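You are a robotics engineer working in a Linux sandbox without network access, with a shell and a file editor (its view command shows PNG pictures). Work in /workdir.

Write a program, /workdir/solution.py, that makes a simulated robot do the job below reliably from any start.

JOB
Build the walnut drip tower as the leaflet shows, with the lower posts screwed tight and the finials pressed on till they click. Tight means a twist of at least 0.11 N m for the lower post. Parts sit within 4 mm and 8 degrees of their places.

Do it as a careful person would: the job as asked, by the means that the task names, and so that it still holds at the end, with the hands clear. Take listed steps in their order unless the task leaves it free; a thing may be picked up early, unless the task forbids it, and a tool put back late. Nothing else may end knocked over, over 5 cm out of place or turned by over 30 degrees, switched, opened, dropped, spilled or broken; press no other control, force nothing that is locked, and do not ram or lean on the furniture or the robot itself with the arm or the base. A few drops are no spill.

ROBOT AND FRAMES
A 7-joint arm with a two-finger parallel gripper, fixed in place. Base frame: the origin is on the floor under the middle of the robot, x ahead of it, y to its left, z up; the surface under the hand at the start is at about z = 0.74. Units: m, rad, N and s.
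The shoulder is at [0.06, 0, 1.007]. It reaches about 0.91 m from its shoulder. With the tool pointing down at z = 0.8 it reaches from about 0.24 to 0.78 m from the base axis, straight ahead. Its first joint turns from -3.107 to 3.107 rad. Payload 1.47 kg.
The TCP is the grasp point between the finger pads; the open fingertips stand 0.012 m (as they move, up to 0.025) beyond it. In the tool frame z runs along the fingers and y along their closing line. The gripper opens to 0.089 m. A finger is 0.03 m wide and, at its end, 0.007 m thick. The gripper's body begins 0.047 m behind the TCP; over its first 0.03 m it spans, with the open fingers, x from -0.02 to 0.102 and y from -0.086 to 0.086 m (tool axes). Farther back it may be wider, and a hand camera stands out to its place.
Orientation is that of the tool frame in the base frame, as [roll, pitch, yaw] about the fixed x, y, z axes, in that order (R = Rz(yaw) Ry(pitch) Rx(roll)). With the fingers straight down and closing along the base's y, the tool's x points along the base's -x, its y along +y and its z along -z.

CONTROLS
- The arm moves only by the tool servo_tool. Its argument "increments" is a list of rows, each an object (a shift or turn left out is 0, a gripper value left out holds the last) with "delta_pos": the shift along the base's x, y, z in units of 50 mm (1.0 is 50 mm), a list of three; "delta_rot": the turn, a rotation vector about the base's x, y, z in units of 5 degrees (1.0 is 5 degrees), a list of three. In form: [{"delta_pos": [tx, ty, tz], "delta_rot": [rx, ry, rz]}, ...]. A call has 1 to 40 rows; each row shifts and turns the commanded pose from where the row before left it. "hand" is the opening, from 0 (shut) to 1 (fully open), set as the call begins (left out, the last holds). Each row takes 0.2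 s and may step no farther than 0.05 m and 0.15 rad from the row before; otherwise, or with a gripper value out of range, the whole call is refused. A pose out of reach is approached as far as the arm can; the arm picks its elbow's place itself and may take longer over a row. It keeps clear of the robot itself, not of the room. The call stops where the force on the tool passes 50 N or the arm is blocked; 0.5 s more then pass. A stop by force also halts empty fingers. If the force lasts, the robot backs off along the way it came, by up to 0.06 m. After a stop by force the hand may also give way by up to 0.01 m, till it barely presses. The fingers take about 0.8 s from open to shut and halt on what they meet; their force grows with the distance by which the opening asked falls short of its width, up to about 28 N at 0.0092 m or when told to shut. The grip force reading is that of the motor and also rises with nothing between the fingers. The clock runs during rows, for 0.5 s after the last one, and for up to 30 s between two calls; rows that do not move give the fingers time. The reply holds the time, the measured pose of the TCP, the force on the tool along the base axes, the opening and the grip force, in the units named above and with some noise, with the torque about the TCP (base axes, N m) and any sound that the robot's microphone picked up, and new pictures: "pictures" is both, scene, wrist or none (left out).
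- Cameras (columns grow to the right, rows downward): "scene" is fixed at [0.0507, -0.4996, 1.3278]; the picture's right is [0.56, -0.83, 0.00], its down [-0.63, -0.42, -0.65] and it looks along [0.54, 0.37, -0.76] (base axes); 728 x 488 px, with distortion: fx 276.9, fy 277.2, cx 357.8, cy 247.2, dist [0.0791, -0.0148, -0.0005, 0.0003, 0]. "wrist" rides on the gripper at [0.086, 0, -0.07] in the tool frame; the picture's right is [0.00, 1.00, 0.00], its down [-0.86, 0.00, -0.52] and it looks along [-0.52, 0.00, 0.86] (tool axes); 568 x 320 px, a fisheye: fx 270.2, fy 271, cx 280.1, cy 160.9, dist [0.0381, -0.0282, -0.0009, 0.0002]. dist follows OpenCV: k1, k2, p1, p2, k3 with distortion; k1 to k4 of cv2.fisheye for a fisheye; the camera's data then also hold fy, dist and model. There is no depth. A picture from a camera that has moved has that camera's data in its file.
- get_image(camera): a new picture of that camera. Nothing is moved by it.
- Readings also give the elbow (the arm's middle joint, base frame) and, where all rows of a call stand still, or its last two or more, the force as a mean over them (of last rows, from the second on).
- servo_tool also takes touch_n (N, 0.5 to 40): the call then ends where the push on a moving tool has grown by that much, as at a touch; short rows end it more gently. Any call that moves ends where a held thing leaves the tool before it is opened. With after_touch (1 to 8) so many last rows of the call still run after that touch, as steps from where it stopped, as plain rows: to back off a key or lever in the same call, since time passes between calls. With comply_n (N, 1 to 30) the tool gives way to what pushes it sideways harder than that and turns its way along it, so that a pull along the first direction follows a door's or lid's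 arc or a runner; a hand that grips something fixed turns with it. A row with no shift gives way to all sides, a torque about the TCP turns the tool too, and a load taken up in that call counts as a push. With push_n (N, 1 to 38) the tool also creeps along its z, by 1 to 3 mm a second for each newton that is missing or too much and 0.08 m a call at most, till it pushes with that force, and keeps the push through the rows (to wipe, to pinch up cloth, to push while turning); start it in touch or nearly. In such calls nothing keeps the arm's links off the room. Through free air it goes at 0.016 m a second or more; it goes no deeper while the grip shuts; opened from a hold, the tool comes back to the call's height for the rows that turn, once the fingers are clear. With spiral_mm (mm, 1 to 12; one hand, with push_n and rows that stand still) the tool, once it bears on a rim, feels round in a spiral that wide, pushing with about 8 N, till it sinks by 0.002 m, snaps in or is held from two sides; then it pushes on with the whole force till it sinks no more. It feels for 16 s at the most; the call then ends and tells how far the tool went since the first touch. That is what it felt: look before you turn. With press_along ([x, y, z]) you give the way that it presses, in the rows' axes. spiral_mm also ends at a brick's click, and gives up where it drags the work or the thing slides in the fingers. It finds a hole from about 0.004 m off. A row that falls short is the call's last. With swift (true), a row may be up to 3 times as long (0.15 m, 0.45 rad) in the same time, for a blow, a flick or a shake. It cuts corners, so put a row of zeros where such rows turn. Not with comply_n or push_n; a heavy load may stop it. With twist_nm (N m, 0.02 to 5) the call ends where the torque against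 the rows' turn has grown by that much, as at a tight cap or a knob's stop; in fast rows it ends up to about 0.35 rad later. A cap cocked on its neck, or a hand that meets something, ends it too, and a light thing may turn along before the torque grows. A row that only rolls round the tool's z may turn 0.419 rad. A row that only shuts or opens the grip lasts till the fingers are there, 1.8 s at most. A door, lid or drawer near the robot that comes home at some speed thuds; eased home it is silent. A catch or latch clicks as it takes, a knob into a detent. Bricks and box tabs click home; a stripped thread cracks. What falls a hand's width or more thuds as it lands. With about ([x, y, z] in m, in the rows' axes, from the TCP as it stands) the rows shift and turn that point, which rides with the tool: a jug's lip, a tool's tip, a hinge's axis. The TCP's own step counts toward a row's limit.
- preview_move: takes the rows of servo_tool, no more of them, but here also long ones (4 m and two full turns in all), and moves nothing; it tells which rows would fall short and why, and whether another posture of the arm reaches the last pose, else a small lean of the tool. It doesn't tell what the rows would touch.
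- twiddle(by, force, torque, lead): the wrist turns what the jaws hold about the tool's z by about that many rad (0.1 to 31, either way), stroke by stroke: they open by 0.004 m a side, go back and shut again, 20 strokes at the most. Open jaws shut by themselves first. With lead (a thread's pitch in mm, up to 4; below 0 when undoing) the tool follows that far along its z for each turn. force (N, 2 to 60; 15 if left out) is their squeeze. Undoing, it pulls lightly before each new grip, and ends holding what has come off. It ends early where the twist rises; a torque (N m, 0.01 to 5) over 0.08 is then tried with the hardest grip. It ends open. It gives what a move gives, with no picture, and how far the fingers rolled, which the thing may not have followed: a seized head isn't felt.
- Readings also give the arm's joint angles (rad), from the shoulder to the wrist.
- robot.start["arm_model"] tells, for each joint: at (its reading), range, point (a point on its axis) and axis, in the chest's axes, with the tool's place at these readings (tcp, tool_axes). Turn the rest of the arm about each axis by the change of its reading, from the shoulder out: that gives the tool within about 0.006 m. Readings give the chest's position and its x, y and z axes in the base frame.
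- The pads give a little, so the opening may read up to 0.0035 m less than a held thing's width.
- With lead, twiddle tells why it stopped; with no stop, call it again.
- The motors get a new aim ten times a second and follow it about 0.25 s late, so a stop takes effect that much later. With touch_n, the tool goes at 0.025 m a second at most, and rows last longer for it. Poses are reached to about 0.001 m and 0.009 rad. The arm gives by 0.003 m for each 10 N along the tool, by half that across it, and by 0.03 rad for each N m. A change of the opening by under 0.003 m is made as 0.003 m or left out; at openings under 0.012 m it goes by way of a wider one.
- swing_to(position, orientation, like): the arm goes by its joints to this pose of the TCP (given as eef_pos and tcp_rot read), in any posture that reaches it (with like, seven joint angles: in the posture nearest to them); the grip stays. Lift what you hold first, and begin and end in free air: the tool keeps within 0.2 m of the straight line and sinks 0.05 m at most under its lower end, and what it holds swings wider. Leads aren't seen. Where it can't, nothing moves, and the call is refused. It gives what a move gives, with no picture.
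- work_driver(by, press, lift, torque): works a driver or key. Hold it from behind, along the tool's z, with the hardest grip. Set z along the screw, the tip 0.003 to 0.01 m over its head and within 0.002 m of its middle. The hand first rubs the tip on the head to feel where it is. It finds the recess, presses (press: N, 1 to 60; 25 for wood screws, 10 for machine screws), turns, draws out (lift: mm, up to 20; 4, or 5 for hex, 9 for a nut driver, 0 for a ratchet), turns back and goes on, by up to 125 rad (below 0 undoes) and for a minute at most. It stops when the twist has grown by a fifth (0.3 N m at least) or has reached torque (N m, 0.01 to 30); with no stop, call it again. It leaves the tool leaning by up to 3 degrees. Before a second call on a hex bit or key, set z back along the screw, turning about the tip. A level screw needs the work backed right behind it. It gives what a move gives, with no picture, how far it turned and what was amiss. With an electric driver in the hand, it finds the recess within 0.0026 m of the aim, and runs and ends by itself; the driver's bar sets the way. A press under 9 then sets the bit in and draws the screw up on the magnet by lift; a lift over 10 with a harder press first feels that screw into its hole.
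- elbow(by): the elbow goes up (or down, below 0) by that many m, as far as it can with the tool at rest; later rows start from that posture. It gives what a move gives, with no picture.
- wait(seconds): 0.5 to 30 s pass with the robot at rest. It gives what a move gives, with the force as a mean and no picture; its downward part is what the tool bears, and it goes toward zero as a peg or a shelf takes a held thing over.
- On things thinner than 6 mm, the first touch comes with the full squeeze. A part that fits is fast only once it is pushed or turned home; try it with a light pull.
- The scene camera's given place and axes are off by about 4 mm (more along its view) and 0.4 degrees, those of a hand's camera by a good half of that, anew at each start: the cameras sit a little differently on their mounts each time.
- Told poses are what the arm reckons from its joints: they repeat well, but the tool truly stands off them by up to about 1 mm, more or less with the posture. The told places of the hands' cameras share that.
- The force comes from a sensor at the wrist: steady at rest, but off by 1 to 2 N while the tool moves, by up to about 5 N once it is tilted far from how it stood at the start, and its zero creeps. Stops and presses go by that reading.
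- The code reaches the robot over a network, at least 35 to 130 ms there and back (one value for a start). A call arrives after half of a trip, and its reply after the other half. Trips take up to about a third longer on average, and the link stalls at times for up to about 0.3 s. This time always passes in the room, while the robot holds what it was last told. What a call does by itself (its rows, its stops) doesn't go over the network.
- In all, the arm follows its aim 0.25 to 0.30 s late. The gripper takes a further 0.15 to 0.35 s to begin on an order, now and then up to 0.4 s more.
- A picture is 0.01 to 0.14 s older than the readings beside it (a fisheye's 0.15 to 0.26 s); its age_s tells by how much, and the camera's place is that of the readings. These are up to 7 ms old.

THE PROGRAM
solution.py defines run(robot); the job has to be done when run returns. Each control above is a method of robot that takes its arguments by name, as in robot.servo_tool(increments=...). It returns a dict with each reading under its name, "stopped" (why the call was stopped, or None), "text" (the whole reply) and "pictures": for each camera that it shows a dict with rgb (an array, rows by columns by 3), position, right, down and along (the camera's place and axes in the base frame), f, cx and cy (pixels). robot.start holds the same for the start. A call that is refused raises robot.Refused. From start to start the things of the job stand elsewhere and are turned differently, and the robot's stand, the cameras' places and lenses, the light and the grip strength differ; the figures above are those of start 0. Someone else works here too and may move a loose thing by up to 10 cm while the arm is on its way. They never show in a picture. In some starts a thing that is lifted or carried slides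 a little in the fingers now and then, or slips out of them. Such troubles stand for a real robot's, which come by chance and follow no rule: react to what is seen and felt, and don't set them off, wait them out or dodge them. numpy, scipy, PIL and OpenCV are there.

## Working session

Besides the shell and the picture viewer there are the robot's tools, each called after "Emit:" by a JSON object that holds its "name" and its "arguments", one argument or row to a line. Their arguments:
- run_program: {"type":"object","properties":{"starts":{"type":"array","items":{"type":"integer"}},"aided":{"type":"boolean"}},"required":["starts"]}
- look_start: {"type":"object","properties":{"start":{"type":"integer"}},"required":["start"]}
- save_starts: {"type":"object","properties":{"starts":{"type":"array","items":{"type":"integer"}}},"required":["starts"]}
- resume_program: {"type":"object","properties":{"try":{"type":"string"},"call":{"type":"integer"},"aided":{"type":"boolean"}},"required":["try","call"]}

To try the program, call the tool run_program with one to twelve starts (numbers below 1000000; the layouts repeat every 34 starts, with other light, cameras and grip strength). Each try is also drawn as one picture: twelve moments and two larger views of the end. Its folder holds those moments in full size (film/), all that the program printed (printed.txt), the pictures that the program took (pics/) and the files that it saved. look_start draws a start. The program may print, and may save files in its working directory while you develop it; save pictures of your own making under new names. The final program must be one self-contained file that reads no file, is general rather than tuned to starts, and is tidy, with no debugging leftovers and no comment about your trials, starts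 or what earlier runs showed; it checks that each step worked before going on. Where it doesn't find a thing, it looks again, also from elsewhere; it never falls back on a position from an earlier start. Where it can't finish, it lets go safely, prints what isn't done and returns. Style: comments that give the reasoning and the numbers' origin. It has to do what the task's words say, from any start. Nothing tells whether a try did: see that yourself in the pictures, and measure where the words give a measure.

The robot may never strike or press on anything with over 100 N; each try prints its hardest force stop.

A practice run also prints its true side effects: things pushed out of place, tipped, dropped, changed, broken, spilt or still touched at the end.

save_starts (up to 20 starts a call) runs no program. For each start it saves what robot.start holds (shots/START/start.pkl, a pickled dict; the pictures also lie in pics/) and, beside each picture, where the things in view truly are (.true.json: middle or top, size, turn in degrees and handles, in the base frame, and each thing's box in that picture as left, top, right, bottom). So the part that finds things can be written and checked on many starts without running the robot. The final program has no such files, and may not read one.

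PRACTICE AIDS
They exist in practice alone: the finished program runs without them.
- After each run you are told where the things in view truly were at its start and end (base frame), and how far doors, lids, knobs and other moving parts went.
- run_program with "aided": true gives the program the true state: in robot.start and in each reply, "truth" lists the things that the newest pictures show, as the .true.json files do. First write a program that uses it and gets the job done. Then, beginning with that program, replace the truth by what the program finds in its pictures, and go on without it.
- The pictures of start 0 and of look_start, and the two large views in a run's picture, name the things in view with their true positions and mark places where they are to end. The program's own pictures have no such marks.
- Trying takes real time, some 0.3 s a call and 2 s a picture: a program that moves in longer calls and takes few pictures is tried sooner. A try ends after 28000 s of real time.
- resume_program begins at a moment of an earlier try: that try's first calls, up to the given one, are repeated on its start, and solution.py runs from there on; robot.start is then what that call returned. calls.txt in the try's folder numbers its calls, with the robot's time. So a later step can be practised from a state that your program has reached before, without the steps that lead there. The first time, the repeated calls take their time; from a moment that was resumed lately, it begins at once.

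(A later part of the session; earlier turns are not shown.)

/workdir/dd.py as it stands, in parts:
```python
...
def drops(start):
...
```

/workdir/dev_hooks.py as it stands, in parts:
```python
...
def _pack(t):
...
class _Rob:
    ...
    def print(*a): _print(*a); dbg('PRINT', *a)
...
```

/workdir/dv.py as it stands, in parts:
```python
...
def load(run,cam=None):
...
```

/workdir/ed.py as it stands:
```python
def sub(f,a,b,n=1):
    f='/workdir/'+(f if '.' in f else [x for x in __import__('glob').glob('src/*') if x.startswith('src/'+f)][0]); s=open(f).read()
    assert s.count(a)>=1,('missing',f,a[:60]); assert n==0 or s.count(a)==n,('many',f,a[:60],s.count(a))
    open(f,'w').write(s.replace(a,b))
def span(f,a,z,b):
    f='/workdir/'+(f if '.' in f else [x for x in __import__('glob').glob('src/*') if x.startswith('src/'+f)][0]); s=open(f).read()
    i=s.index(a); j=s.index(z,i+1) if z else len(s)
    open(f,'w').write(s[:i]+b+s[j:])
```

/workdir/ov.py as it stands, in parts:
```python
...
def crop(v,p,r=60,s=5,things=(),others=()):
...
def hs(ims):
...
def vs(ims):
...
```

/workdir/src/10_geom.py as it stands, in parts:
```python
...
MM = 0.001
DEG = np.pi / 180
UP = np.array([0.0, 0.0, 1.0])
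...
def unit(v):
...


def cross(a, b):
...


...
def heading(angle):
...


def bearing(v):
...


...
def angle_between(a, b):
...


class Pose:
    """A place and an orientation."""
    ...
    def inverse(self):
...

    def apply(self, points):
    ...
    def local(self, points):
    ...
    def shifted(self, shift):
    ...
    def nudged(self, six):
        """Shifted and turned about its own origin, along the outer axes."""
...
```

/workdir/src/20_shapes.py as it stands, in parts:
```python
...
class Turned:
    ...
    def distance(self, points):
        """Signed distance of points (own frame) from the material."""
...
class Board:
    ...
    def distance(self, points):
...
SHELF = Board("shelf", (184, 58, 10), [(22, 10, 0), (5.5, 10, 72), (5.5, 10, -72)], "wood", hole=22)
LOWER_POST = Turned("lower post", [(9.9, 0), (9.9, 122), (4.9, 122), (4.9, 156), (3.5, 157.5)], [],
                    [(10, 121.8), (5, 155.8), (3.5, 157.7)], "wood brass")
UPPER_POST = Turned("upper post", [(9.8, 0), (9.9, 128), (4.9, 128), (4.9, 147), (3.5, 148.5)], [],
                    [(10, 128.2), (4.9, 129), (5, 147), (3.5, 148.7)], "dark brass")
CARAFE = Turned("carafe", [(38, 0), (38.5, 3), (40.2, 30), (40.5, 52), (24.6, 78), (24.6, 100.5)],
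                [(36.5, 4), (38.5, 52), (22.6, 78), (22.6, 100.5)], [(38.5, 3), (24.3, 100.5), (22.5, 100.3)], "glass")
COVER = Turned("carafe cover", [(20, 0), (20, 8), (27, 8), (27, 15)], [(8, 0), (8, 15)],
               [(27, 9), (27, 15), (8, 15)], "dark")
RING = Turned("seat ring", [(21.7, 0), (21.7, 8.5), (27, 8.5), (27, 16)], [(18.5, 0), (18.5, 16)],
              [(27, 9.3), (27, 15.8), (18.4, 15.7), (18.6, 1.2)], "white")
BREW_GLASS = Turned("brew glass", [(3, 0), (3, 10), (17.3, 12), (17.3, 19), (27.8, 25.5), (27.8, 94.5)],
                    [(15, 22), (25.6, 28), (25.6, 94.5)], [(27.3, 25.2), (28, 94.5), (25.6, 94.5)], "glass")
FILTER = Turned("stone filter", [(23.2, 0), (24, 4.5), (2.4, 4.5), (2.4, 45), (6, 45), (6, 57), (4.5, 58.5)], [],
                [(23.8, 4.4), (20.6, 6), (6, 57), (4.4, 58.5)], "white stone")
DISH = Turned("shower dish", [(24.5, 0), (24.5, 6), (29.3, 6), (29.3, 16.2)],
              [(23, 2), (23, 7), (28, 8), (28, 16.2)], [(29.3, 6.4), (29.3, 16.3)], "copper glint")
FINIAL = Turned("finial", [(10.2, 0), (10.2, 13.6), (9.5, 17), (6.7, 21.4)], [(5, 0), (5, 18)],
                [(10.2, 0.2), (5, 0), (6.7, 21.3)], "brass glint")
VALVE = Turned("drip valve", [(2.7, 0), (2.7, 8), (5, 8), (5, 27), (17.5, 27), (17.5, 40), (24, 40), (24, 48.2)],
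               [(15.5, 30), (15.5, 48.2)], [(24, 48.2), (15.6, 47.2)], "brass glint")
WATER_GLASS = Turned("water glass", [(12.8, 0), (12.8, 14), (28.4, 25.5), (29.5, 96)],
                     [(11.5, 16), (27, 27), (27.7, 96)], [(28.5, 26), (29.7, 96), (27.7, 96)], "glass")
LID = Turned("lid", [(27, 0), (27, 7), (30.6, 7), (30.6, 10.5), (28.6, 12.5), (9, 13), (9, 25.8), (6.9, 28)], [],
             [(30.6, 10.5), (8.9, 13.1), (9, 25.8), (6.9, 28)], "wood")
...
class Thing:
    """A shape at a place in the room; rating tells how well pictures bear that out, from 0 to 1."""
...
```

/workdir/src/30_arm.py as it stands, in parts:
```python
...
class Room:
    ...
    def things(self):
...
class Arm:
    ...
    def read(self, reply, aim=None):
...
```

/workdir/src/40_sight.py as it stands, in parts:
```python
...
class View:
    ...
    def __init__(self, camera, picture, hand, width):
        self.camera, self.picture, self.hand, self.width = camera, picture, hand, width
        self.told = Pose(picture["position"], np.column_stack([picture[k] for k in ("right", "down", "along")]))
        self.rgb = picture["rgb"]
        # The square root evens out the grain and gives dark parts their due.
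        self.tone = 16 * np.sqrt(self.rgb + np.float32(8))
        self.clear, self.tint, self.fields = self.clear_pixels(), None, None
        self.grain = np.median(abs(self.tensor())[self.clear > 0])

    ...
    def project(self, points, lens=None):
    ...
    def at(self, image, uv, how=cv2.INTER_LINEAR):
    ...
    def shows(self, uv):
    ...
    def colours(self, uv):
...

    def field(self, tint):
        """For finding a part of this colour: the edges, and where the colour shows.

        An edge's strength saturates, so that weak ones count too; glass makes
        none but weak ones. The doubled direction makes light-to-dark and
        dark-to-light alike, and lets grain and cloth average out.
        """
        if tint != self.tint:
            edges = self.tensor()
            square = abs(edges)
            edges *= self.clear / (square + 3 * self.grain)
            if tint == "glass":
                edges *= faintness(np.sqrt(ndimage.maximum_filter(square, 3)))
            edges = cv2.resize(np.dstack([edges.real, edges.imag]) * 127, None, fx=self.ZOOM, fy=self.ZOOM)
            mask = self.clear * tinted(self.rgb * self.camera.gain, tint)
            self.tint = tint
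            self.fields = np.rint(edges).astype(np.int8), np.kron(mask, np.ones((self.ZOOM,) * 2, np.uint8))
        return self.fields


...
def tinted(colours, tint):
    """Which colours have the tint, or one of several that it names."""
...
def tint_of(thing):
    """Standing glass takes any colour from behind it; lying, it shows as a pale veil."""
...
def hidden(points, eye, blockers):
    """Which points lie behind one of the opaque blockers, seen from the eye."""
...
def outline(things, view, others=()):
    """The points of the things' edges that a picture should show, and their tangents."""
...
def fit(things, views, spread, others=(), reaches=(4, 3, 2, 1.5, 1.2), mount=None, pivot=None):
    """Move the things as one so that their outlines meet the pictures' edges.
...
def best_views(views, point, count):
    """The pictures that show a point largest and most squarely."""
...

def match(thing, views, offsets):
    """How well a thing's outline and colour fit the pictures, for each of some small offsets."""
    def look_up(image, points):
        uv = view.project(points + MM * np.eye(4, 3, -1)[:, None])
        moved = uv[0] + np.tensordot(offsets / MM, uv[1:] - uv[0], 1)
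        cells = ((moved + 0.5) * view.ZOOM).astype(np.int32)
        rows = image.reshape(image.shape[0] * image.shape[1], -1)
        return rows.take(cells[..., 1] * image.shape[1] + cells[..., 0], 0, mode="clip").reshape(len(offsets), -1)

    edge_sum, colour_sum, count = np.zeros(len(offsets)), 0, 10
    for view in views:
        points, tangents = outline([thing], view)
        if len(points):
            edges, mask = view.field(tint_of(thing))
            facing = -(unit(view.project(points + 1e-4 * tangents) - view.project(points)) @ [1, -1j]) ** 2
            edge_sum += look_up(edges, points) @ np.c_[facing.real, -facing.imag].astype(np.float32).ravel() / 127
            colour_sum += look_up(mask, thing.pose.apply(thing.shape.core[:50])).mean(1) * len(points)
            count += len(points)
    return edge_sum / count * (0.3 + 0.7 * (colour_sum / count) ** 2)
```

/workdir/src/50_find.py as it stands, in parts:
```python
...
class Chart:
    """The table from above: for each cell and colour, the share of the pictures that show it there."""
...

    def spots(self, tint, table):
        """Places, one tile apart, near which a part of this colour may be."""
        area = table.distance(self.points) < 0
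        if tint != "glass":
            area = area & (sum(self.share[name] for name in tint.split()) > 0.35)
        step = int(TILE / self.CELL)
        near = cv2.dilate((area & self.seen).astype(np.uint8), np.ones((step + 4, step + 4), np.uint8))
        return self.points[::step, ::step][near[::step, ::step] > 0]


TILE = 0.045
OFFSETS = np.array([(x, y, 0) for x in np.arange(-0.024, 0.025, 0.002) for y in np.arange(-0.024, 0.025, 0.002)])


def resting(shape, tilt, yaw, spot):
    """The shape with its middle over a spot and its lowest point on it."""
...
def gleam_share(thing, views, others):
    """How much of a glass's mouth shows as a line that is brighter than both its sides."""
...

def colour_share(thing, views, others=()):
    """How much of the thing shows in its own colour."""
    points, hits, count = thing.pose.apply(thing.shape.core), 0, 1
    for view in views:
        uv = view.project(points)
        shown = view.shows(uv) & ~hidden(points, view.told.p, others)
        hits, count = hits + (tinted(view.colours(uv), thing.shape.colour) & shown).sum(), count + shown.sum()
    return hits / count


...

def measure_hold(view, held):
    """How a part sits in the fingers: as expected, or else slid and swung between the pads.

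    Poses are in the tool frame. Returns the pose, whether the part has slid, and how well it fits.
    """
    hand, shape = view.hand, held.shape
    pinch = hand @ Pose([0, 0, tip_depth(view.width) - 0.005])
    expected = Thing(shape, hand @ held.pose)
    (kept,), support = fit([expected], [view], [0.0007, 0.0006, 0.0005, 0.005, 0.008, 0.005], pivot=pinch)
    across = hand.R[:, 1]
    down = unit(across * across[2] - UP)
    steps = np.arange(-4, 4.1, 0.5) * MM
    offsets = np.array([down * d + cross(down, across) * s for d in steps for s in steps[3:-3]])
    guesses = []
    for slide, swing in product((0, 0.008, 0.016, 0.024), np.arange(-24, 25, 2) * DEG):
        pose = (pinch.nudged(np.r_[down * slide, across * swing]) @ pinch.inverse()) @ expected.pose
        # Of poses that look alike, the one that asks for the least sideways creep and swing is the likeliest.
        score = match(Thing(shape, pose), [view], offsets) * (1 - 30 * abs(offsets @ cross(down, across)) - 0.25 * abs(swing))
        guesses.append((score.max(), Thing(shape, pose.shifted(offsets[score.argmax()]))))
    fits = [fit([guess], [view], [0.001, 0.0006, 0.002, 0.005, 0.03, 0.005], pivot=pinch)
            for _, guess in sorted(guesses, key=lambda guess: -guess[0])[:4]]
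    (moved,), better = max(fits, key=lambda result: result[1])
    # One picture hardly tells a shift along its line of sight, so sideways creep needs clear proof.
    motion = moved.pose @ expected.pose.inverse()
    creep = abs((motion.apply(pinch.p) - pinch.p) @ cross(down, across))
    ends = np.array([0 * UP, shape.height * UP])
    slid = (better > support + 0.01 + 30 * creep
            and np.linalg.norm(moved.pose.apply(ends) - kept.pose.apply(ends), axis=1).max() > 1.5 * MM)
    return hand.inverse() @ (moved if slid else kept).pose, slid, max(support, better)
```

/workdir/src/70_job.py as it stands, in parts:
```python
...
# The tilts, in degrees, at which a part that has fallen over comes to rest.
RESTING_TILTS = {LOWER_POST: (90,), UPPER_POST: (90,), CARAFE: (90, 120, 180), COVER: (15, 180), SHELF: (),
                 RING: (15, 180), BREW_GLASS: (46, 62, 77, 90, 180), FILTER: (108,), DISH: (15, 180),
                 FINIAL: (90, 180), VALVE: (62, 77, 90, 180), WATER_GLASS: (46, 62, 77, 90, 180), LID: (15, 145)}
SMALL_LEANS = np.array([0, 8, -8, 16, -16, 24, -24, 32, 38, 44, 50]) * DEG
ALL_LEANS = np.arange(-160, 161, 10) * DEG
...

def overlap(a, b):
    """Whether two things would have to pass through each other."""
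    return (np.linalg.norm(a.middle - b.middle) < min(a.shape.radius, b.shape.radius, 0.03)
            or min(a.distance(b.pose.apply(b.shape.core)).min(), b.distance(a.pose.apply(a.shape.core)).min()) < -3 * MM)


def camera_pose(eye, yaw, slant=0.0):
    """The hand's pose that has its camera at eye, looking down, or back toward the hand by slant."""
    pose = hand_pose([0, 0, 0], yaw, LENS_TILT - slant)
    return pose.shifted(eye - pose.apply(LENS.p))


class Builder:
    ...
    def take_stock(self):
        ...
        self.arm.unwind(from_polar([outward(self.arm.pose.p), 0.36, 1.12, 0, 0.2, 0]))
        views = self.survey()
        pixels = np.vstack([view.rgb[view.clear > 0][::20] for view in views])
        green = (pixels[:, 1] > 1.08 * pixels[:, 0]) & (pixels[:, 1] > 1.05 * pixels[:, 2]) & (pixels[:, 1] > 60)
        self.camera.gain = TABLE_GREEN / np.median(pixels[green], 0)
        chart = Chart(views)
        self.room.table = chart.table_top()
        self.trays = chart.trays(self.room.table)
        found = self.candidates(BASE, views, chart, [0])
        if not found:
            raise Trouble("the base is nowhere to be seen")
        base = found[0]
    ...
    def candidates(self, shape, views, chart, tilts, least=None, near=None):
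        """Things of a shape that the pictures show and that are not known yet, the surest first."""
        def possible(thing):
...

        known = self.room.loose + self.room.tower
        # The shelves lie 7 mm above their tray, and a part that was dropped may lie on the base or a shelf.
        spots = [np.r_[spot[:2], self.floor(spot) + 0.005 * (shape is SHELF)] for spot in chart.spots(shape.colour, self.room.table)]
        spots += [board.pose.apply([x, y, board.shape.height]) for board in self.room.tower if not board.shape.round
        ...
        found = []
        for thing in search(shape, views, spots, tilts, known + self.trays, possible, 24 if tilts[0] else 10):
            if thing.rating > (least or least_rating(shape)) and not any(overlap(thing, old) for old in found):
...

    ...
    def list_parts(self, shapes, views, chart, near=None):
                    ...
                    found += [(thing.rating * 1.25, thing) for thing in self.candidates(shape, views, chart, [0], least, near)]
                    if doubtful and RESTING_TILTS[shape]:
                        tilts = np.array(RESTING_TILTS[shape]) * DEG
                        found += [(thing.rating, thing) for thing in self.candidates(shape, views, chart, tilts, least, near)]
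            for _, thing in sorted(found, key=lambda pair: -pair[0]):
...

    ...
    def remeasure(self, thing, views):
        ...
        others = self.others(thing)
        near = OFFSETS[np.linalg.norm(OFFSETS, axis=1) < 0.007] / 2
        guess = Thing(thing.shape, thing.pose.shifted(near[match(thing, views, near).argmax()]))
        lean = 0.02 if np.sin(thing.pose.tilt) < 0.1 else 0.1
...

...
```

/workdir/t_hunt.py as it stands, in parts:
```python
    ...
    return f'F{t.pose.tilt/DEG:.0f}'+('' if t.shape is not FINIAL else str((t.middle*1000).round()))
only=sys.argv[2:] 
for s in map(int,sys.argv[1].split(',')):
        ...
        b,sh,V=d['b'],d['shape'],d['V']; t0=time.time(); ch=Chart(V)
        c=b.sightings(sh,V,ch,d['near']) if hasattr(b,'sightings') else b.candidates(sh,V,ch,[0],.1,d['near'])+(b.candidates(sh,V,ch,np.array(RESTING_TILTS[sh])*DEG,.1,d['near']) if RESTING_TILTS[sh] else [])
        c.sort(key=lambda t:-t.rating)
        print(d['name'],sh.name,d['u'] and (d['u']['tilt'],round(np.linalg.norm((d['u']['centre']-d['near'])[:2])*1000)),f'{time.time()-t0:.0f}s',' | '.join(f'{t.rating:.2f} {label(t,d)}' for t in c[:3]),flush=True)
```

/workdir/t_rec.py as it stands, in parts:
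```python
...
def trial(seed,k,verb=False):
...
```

```bash
cd /workdir && cp -r src /tmp/src_bak1 && cat > /tmp/e.py <<'EOF'
from ed import *
# blurred field
sub('40','''    def field(self, tint):
        """For finding a part of this colour: the edges, and where the colour shows.
''','''    def field(self, tint, blur):
        """For finding a part of this colour: the edges, blurred by some pixels, and where the colour shows.
''')
sub('40',"if tint != self.tint:","if (tint, blur) != self.purpose:")
sub('40',"self.clear, self.tint, self.fields","self.clear, self.purpose, self.fields")
sub('40',"self.tint = tint\n","self.purpose = tint, blur\n")
sub('40','''            edges = cv2.resize(np.dstack([edges.real, edges.imag]) * 127, None, fx=self.ZOOM, fy=self.ZOOM)
''','''            edges = ndimage.gaussian_filter(np.dstack([edges.real, edges.imag]) * 127, (blur, blur, 0))
            edges = cv2.resize(edges, None, fx=self.ZOOM, fy=self.ZOOM)
''')
sub('40',"def match(thing, views, offsets):","def match(thing, views, offsets, blur=0):")
sub('40',"view.field(tint_of(thing))","view.field(tint_of(thing), blur)")
span('50','def colour_share','def measure_hold','''def veil_share(thing, views, others):
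    """How much of a lying glass's flanks is paler just inside the outline than just outside."""
    hits, count = 0, 10
    for view in views:
        points, tangents = outline([thing], view, others)
        points = points[abs(tangents @ thing.pose.axis) > 0.9]
        if len(points):
            outward_ = unit(thing.pose.local(points) * [1, 1, 0]) @ thing.pose.R.T
            inside, outside = (sum(view.at(view.tone, view.project(points + outward_ * side * k * MM))[:, 2] for k in (2, 3, 4))
                               for side in (-1, 1))
            hits, count = hits + (inside > outside + 6).sum(), count + len(points)
    return hits / count


def colour_share(thing, views, others=()):
    """How much of the thing shows in its own colour; the pin of a post, which tells its ends apart, counts extra."""
    def share(points, tint):
        points, hits, count = thing.pose.apply(points), 0, 0
        for view in views:
            uv = view.project(points)
            shown = view.shows(uv) & ~hidden(points, view.told.p, others)
            hits, count = hits + (tinted(view.colours(uv), tint) & shown).sum(), count + shown.sum()
        return hits / count if count else 0.7

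    shape = thing.shape
    if shape in (LOWER_POST, UPPER_POST):
        pin = np.outer(shape.height - np.arange(3, 16, 2) * MM, UP)
        return share(shape.core, shape.colour) * min(1.0, 0.6 + share(pin, "brass glint"))
    return share(shape.core, shape.colour)


def settle(thing, views, others=(), shift=0.004, lean=0.03):
    """Fit a thing that is roughly placed, and rate the result by its edges and its colour."""
    near = best_views(views, thing.middle, 4)
    if not near:
        return Thing(thing.shape, thing.pose)
    (thing,), support = fit([thing], near, [shift] * 3 + [lean, lean, max(lean, 0.03)], others)
    if tint_of(thing) == "any":
        return Thing(thing.shape, thing.pose, support * min(1.0, gleam_share(thing, near, others) / 0.55))
    if tint_of(thing) == "glass":
        return Thing(thing.shape, thing.pose, support * min(1.0, veil_share(thing, near, others) / 0.7) ** 2)
    return Thing(thing.shape, thing.pose, support * min(1.0, colour_share(thing, near, others) / 0.9) ** 2)


def polish(thing, views, others):
    """The best fit near that of a fallen thing. A fit sticks to the edges it first meets, so other leans are tried."""
    def refit(swing):
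        middle = Pose(best.middle)
        guess = Thing(thing.shape, middle.nudged(np.r_[0, 0, 0, swing]) @ middle.inverse() @ best.pose)
        offsets = grid(0.008, 0.002, np.arange(-8, 9, 4) * MM)
        guess.pose = guess.pose.shifted(offsets[match(guess, near, offsets, 1).argmax()])
        return settle(guess, views, others, 0.003, 0.12)

    best, near = settle(thing, views, others, 0.003, 0.12), best_views(views, thing.middle, 4)
    for _ in range(4 if near else 0):
        step = min(0.007 / thing.shape.bound, 0.4)
        across = heading(bearing(best.pose.axis) + np.pi / 2)
        swings = [axis * side * step for axis in (across, cross(across, best.pose.axis)) for side in (-1, 1)]
        swings += [0 * UP] + [axis * np.pi for axis in (across, UP) if thing.shape.round]
        better = max(map(refit, swings), key=lambda trial: trial.rating)
        best, gain = max(best, better, key=lambda trial: trial.rating), better.rating - best.rating
        if gain < 0.01:
            break
    return best


def search(shape, views, spots, tilts, others, possible):
    """The best possible fits of a shape that rests near one of the spots, each with its rating.

    Without tilts it is taken to stand there. With them it has fallen, and may lie up to 2 cm higher on other things.
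    """
    offsets, blur = (grid(0.024, 0.004, (0, 0.009, 0.018)), 2) if tilts else (grid(0.024, 0.002), 0)
    # From one yaw to the next, the ends move by about 8 mm.
    attitudes = [(tilt, yaw) for tilt in np.array(tilts or [0]) * DEG for yaw in
                 np.linspace(0, 2 * np.pi, int(1 + np.sin(tilt) * max(12, 2 * np.pi * shape.bound / 0.009)), False)]
    guesses = []
    for spot in spots:
        near = best_views(views, spot + UP * min(shape.radius, shape.height / 2), 3)
        if not shape.round:
            # A board's round middle is found first, then the way it is turned.
            score = match(Thing(shape.hub, Pose(spot)), near, offsets, blur / 2)
            turned = [resting(shape, 0, yaw, spot + offsets[score.argmax()]) for yaw in np.arange(0, np.pi, 3 * DEG)]
            guesses += [(match(thing, near, np.zeros((1, 3)), blur)[0], thing) for thing in turned if score.max() > 0.06]
            continue
        for tilt, yaw in attitudes:
            thing = resting(shape, tilt, yaw, spot)
            score = match(thing, near, offsets, blur)
            guesses.append((score.max(), Thing(shape, thing.pose.shifted(offsets[score.argmax()]))))
    found, tried = [], []
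    for _, guess in sorted(guesses, key=lambda guess: -guess[0]):
        if len(tried) < (30 if tilts else 10) and possible(guess) and not any(
                np.linalg.norm(guess.middle - old.middle) < 0.012 and angle_between(guess.pose.axis, old.pose.axis) < 0.4
                for old in tried):
            tried.append(guess)
            found.append(settle(guess, views, others, lean=0.15 if tilts else 0.03))
    found.sort(key=lambda thing: -thing.rating)
    if tilts:
        found = [polish(thing, views, others) for thing in found[:4]]
    return sorted(filter(possible, found), key=lambda thing: -thing.rating)


''')
sub('50','''OFFSETS = np.array([(x, y, 0) for x in np.arange(-0.024, 0.025, 0.002) for y in np.arange(-0.024, 0.025, 0.002)])
''','''

def grid(reach, step, heights=(0,)):
    """Small offsets to every side."""
    steps = np.arange(-reach, reach + step / 2, step)
    return np.array(list(product(steps, steps, heights)))
''')
sub('70','''        near = OFFSETS[np.linalg.norm(OFFSETS, axis=1) < 0.007] / 2
''','''        near = grid(0.003, 0.001)
''')
span('70','RESTING_TILTS = {','SMALL_LEANS','''ANY_TILT = tuple(range(0, 181, 20))
RESTING_TILTS = {LOWER_POST: (0, 66, 78, 90, 102, 114), UPPER_POST: (0, 66, 78, 90, 102, 114),
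                 CARAFE: (0, 18, 90, 105, 120, 180), COVER: ANY_TILT, SHELF: (0,), RING: ANY_TILT, DISH: ANY_TILT, LID: ANY_TILT,
                 FILTER: (0, 20, 40, 70, 90, 108, 126, 145), FINIAL: (0, 60, 90, 120, 180), VALVE: (40, 62, 80, 100, 125, 180),
                 BREW_GLASS: (46, 62, 77, 90, 105, 180), WATER_GLASS: (46, 62, 77, 90, 105, 180)}
''')
sub('70',"possible, 24 if tilts[0] else 10)","possible)")
sub('70',"views, chart, [0]","views, chart, ()",0)
sub('70','''                    if doubtful and RESTING_TILTS[shape]:
                        tilts = np.array(RESTING_TILTS[shape]) * DEG
                        found += [(thing.rating, thing) for thing in self.candidates(shape, views, chart, tilts, least, near)]''','''                    if doubtful:
                        found += [(thing.rating, thing) for thing in self.candidates(shape, views, chart, RESTING_TILTS[shape], least, near)]''')
sub('70',"chart.spots(shape.colour, self.room.table)]","chart.spots(shape.colour, bool(tilts), self.room.table)]")
sub('70',"< 0.15]\n        found","< 0.2]\n        found")
sub('50','''    def spots(self, tint, table):''','''    def spots(self, tint, fallen, table):''')
sub('50','''        if tint != "glass":
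            area''','''        if tint != "glass" or fallen:
            area''')
sub('t_hunt.py',"b.candidates(sh,V,ch,[0],.1,d['near'])+(b.candidates(sh,V,ch,np.array(RESTING_TILTS[sh])*DEG,.1,d['near']) if RESTING_TILTS[sh] else [])","b.candidates(sh,V,ch,RESTING_TILTS[sh],.1,d['near'])")
sub('t_hunt.py',"f'{time.time()-t0:.0f}s'","f'{time.time()-t0:.0f}s',NS")
sub('t_hunt.py',"only=sys","_s=search\ndef search(sh,v,spots,*a):\n    global NS; NS=len(spots); return _s(sh,v,spots,*a)\nonly=sys")
EOF
python3 /tmp/e.py; grep -n OFFSETS src/*; export OMP_NUM_THREADS=1; (timeout 570 python3 t_hunt.py 22,23,25,27 ring lid shelf filter > /tmp/a.txt 2>&1 & timeout 570 python3 t_hunt.py 29,31,33,2 ring lid shelf filter > /tmp/b.txt 2>&1; wait); cat /tmp/a.txt /tmp/b.txt | sort -k2,3 | cut -c1-170
```

```text
                                                                    ~~~~~~~~~~~~^^^^^^^^^^^^^^^^^^^^^^^^^^^^^^^^^^^^^^^^
                                                                    ~~~~~~~~~~~~^^^^^^^^^^^^^^^^^^^^^^^^^^^^^^^^^^^^^^^^
                                     ~~^^^^^^^^^^^^^^^
                                     ~~^^^^^^^^^^^^^^^
                     ~~~~^^^^^^^^^^^^^^^^^^^^^^^^^^^^^^^^^
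                     ~~~~^^^^^^^^^^^^^^^^^^^^^^^^^^^^^^^^^
                 ~~~~~~^^^^^^^^^^^^^^^^^^^^^^^^^^^^^^^^^^^^^^^^^^^^^^^^^^^^^^^^^^
                 ~~~~~~^^^^^^^^^^^^^^^^^^^^^^^^^^^^^^^^^^^^^^^^^^^^^^^^^^^^^^^^^^
  File "/workdir/src/50_find.py", line 180, in search
  File "/workdir/src/50_find.py", line 180, in search
  File "/workdir/src/70_job.py", line 211, in candidates
  File "/workdir/src/70_job.py", line 211, in candidates
  File "/workdir/t_hunt.py", line 10, in search
  File "/workdir/t_hunt.py", line 10, in search
  File "/workdir/t_hunt.py", line 17, in <module>
  File "/workdir/t_hunt.py", line 17, in <module>
Traceback (most recent call last):
Traceback (most recent call last):
TypeError: grid() takes 2 positional arguments but 3 were given
TypeError: grid() takes 2 positional arguments but 3 were given
    c=b.sightings(sh,V,ch,d['near']) if hasattr(b,'sightings') else b.candidates(sh,V,ch,RESTING_TILTS[sh],.1,d['near'])
    c=b.sightings(sh,V,ch,d['near']) if hasattr(b,'sightings') else b.candidates(sh,V,ch,RESTING_TILTS[sh],.1,d['near'])
    for thing in search(shape, views, spots, tilts, known + self.trays, possible):
    for thing in search(shape, views, spots, tilts, known + self.trays, possible):
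```

```bash
cd /workdir && sed -i 's/\bgrid(0\./lattice(0./g; s/def grid(/def lattice(/' src/50_find.py src/70_job.py && export OMP_NUM_THREADS=1; (timeout 570 python3 t_hunt.py 22,23,25,27 ring lid shelf filter > /tmp/a.txt 2>&1 & timeout 570 python3 t_hunt.py 29,31,33,2 ring lid shelf filter > /tmp/b.txt 2>&1; wait); cat /tmp/a.txt /tmp/b.txt | sort -k2,3 | cut -c1-170
```

```text
22.4 lid (0, 34) 35s 48 0.61 T(9mm,+163)
33.1 lid (0, 26) 39s 45 
27.6 lid (142, 34) 33s 43 0.57 T(0mm,-9)
23.0 lid (26, 86) 44s 50 0.57 T(1mm,+0)
2.3 seat ring (18, 17) 20s 15 0.77 T(1mm,-0)
23.7 seat ring None 27s 24 0.39 F116 | 0.33 F178
27.0 seat ring (180, 75) 22s 27 0.73 T(1mm,-1)
27.7 seat ring (32, 27) 20s 28 0.72 T(0mm,+0) | 0.59 other
29.6 seat ring (129, 63) 21s 24 0.37 T(1mm,+0)
31.7 seat ring (167, 101) 23s 32 0.73 T(3mm,+0)
33.7 seat ring (0, 25) 21s 30 0.76 T(1mm,+2)
27.1 shelf (0, 14) 27s 48 0.84 T(1mm,+1) | 0.35 F11
29.5 shelf (10, 27) 19s 46 0.19 F15
33.4 shelf (10, 30) 23s 45 0.80 T(1mm,+0) | 0.19 F10
23.6 shelf (16, 20) 27s 48 0.72 T(1mm,+0)
2.4 shelf (5, 18) 20s 38 0.19 F5
2.5 shelf (5, 32) 17s 35 0.79 T(1mm,-1) | 0.10 F2
31.5 shelf (8, 20) 24s 38 0.82 T(2mm,-0) | 0.38 F7
23.2 stone filter (0, 12) 41s 38 0.57 T(1mm,+1)
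27.4 stone filter (128, 130) 37s 43 0.63 T(2mm,-1) | 0.41 F48
29.1 stone filter (109, 32) 29s 26 0.60 T(1mm,-0) | 0.37 F133 | 0.29 F112
31.4 stone filter (109, 89) 38s 46 0.59 T(3mm,-2) | 0.37 F67
33.6 stone filter (0, 159) 47s 45 0.53 T(2mm,+0) | 0.48 F124
```

```bash
cd /workdir && cat > /tmp/e.py <<'EOF'
from ed import *
span('70','def overlap','def camera_pose','''def overlap(a, b):
    """Whether two things would have to pass through each other, or one lies in the other's hollow."""
    apart = a.middle - b.middle
    return (np.linalg.norm(apart) < min(a.shape.radius, b.shape.radius, 0.03) and abs(apart[2]) < 0.4 * (a.shape.height + b.shape.height)
            or min(a.distance(b.pose.apply(b.shape.core)).min(), b.distance(a.pose.apply(a.shape.core)).min()) < -3 * MM)


''')
EOF
python3 /tmp/e.py;  export OMP_NUM_THREADS=1; (timeout 570 python3 t_hunt.py 22,23,25,27 post glass finial > /tmp/a.txt 2>&1 & timeout 570 python3 t_hunt.py 29,31,33,2 post glass finial valve 33.1 29.5 2.4 > /tmp/b.txt 2>&1; wait); cat /tmp/a.txt /tmp/b.txt | sort -k2,3 | cut -c1-170
```

```text
22.1 brew glass (87, 68) 54s 48 0.26 T(2mm,-2)
31.6 brew glass (90, 90) 65s 68 0.32 T(0mm,-1) | 0.18 F70
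2.7 drip valve (61, 42) 19s 15 0.48 T(1mm,+1)
2.6 finial (0, 272) 7s 12 0.75 F1[ 379. -327.  759.] | 0.41 F87[ 449. -515.  750.]
22.2 finial None 8s 30 0.56 F92[493. 319. 767.]
23.5 finial None 7s 35 0.50 F70[ 653. -346.  748.]
25.1 finial None 4s 9 0.53 F59[ 665. -411.  752.]
29.4 finial None 12s 43 0.45 F95[ 420. -370.  754.] | 0.35 F66[ 422. -364.  763.]
31.2 finial None 12s 41 0.63 F163[ 473. -281.  751.]
33.5 finial None 10s 20 0.53 F91[ 416. -416.  756.]
33.1 lid (0, 26) 38s 45 0.56 T(2mm,+6)
23.1 lower post (90, 86) 67s 46 0.58 T(1mm,+2)
23.3 lower post None 42s 23 0.63 F87
27.3 lower post (96, 77) 72s 49 0.62 T(1mm,+1)
29.2 lower post (90, 143) 27s 18 0.66 T(1mm,-3)
29.5 shelf (10, 27) 20s 46 0.63 T(1mm,+4)
2.4 shelf (5, 18) 23s 38 0.82 T(1mm,-0)
2.2 upper post (90, 93) 75s 60 0.67 T(2mm,+1)
22.0 upper post (0, 8) 86s 67 0.69 T(1mm,+0) | 0.47 F97 | 0.23 F89
22.5 upper post (82, 270) 74s 60 0.48 F87
25.2 upper post (0, 8) 82s 61 0.66 T(1mm,+0) | 0.31 F90 | 0.28 F82
31.3 upper post (81, 96) 78s 63 0.68 T(2mm,+1) | 0.35 F81
29.3 water glass (90, 77) 56s 55 0.24 T(2mm,+0) | 0.20 F174
```

```bash
cd /workdir && cat > /tmp/t.py <<'EOF'
exec(open('/workdir/dd.py').read())
out={}
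for s,names in ((22,('22.1','22.0','22.5')),(31,('31.6',)),(29,('29.3',))):
    for d in drops(s):
        if d['name'] not in names or (sys.argv[1]=='g')!=('glass' in d['shape'].name): continue
        b,sh,V=d['b'],d['shape'],d['V']; ch=Chart(V)
        c=b.candidates(sh,V,ch,RESTING_TILTS[sh],.1,d['near'])
        out[d['name']]=[_pack(t) for t in c]
pickle.dump(out,open(f'/tmp/c_{sys.argv[1]}.pkl','wb'))
EOF
export OMP_NUM_THREADS=1; (python3 /tmp/t.py g & python3 /tmp/t.py p; wait); cat > /tmp/t2.py <<'EOF'
exec(open('/workdir/dd.py').read())
C={**pickle.load(open('/tmp/c_g.pkl','rb')),**pickle.load(open('/tmp/c_p.pkl','rb'))}
rows=[]
for s in (22,31,29):
    for d in drops(s):
        if d['name'] not in C: continue
        b=d['b']; ims=[]
        for t in map(_unpack,C[d['name']][:2]):
            if 'post' in t.shape.name and t.rating>.6: continue
            near=best_views(d['V'],t.middle,4); oth=b.room.loose+b.room.tower+b.trays
            sup=fit([t],near,[.001]*3+[.01]*3,oth,(1.2,))[1]
            print(d['name'],round(t.rating,2),'support',round(sup,2),'veil',round(veil_share(t,near,oth),2),'col',round(colour_share(t,near,oth),2),len(near))
            for v in near[:2]:
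                r=int(t.shape.bound*1.2*270/np.linalg.norm(v.told.p-t.middle))
                ims.append(cv2.resize(crop(v,t.middle,r,4,[t],oth),(330,330),interpolation=cv2.INTER_AREA))
        rows.append(hs(ims))
cv2.imwrite('v/a.png',vs(rows))
EOF
python3 /tmp/t2.py
```

```text
22.0 0.47 support 0.5 veil 0.89 col 0.99 2
22.1 0.26 support 0.26 veil 0.92 col 0.7 3
22.5 0.48 support 0.48 veil 0.0 col 0.91 2
31.6 0.32 support 0.32 veil 0.87 col 0.94 3
31.6 0.18 support 0.18 veil 0.69 col 0.05 2
29.3 0.24 support 0.24 veil 0.86 col 0.98 3
29.3 0.2 support 0.2 veil 0.78 col 0.9 3
```

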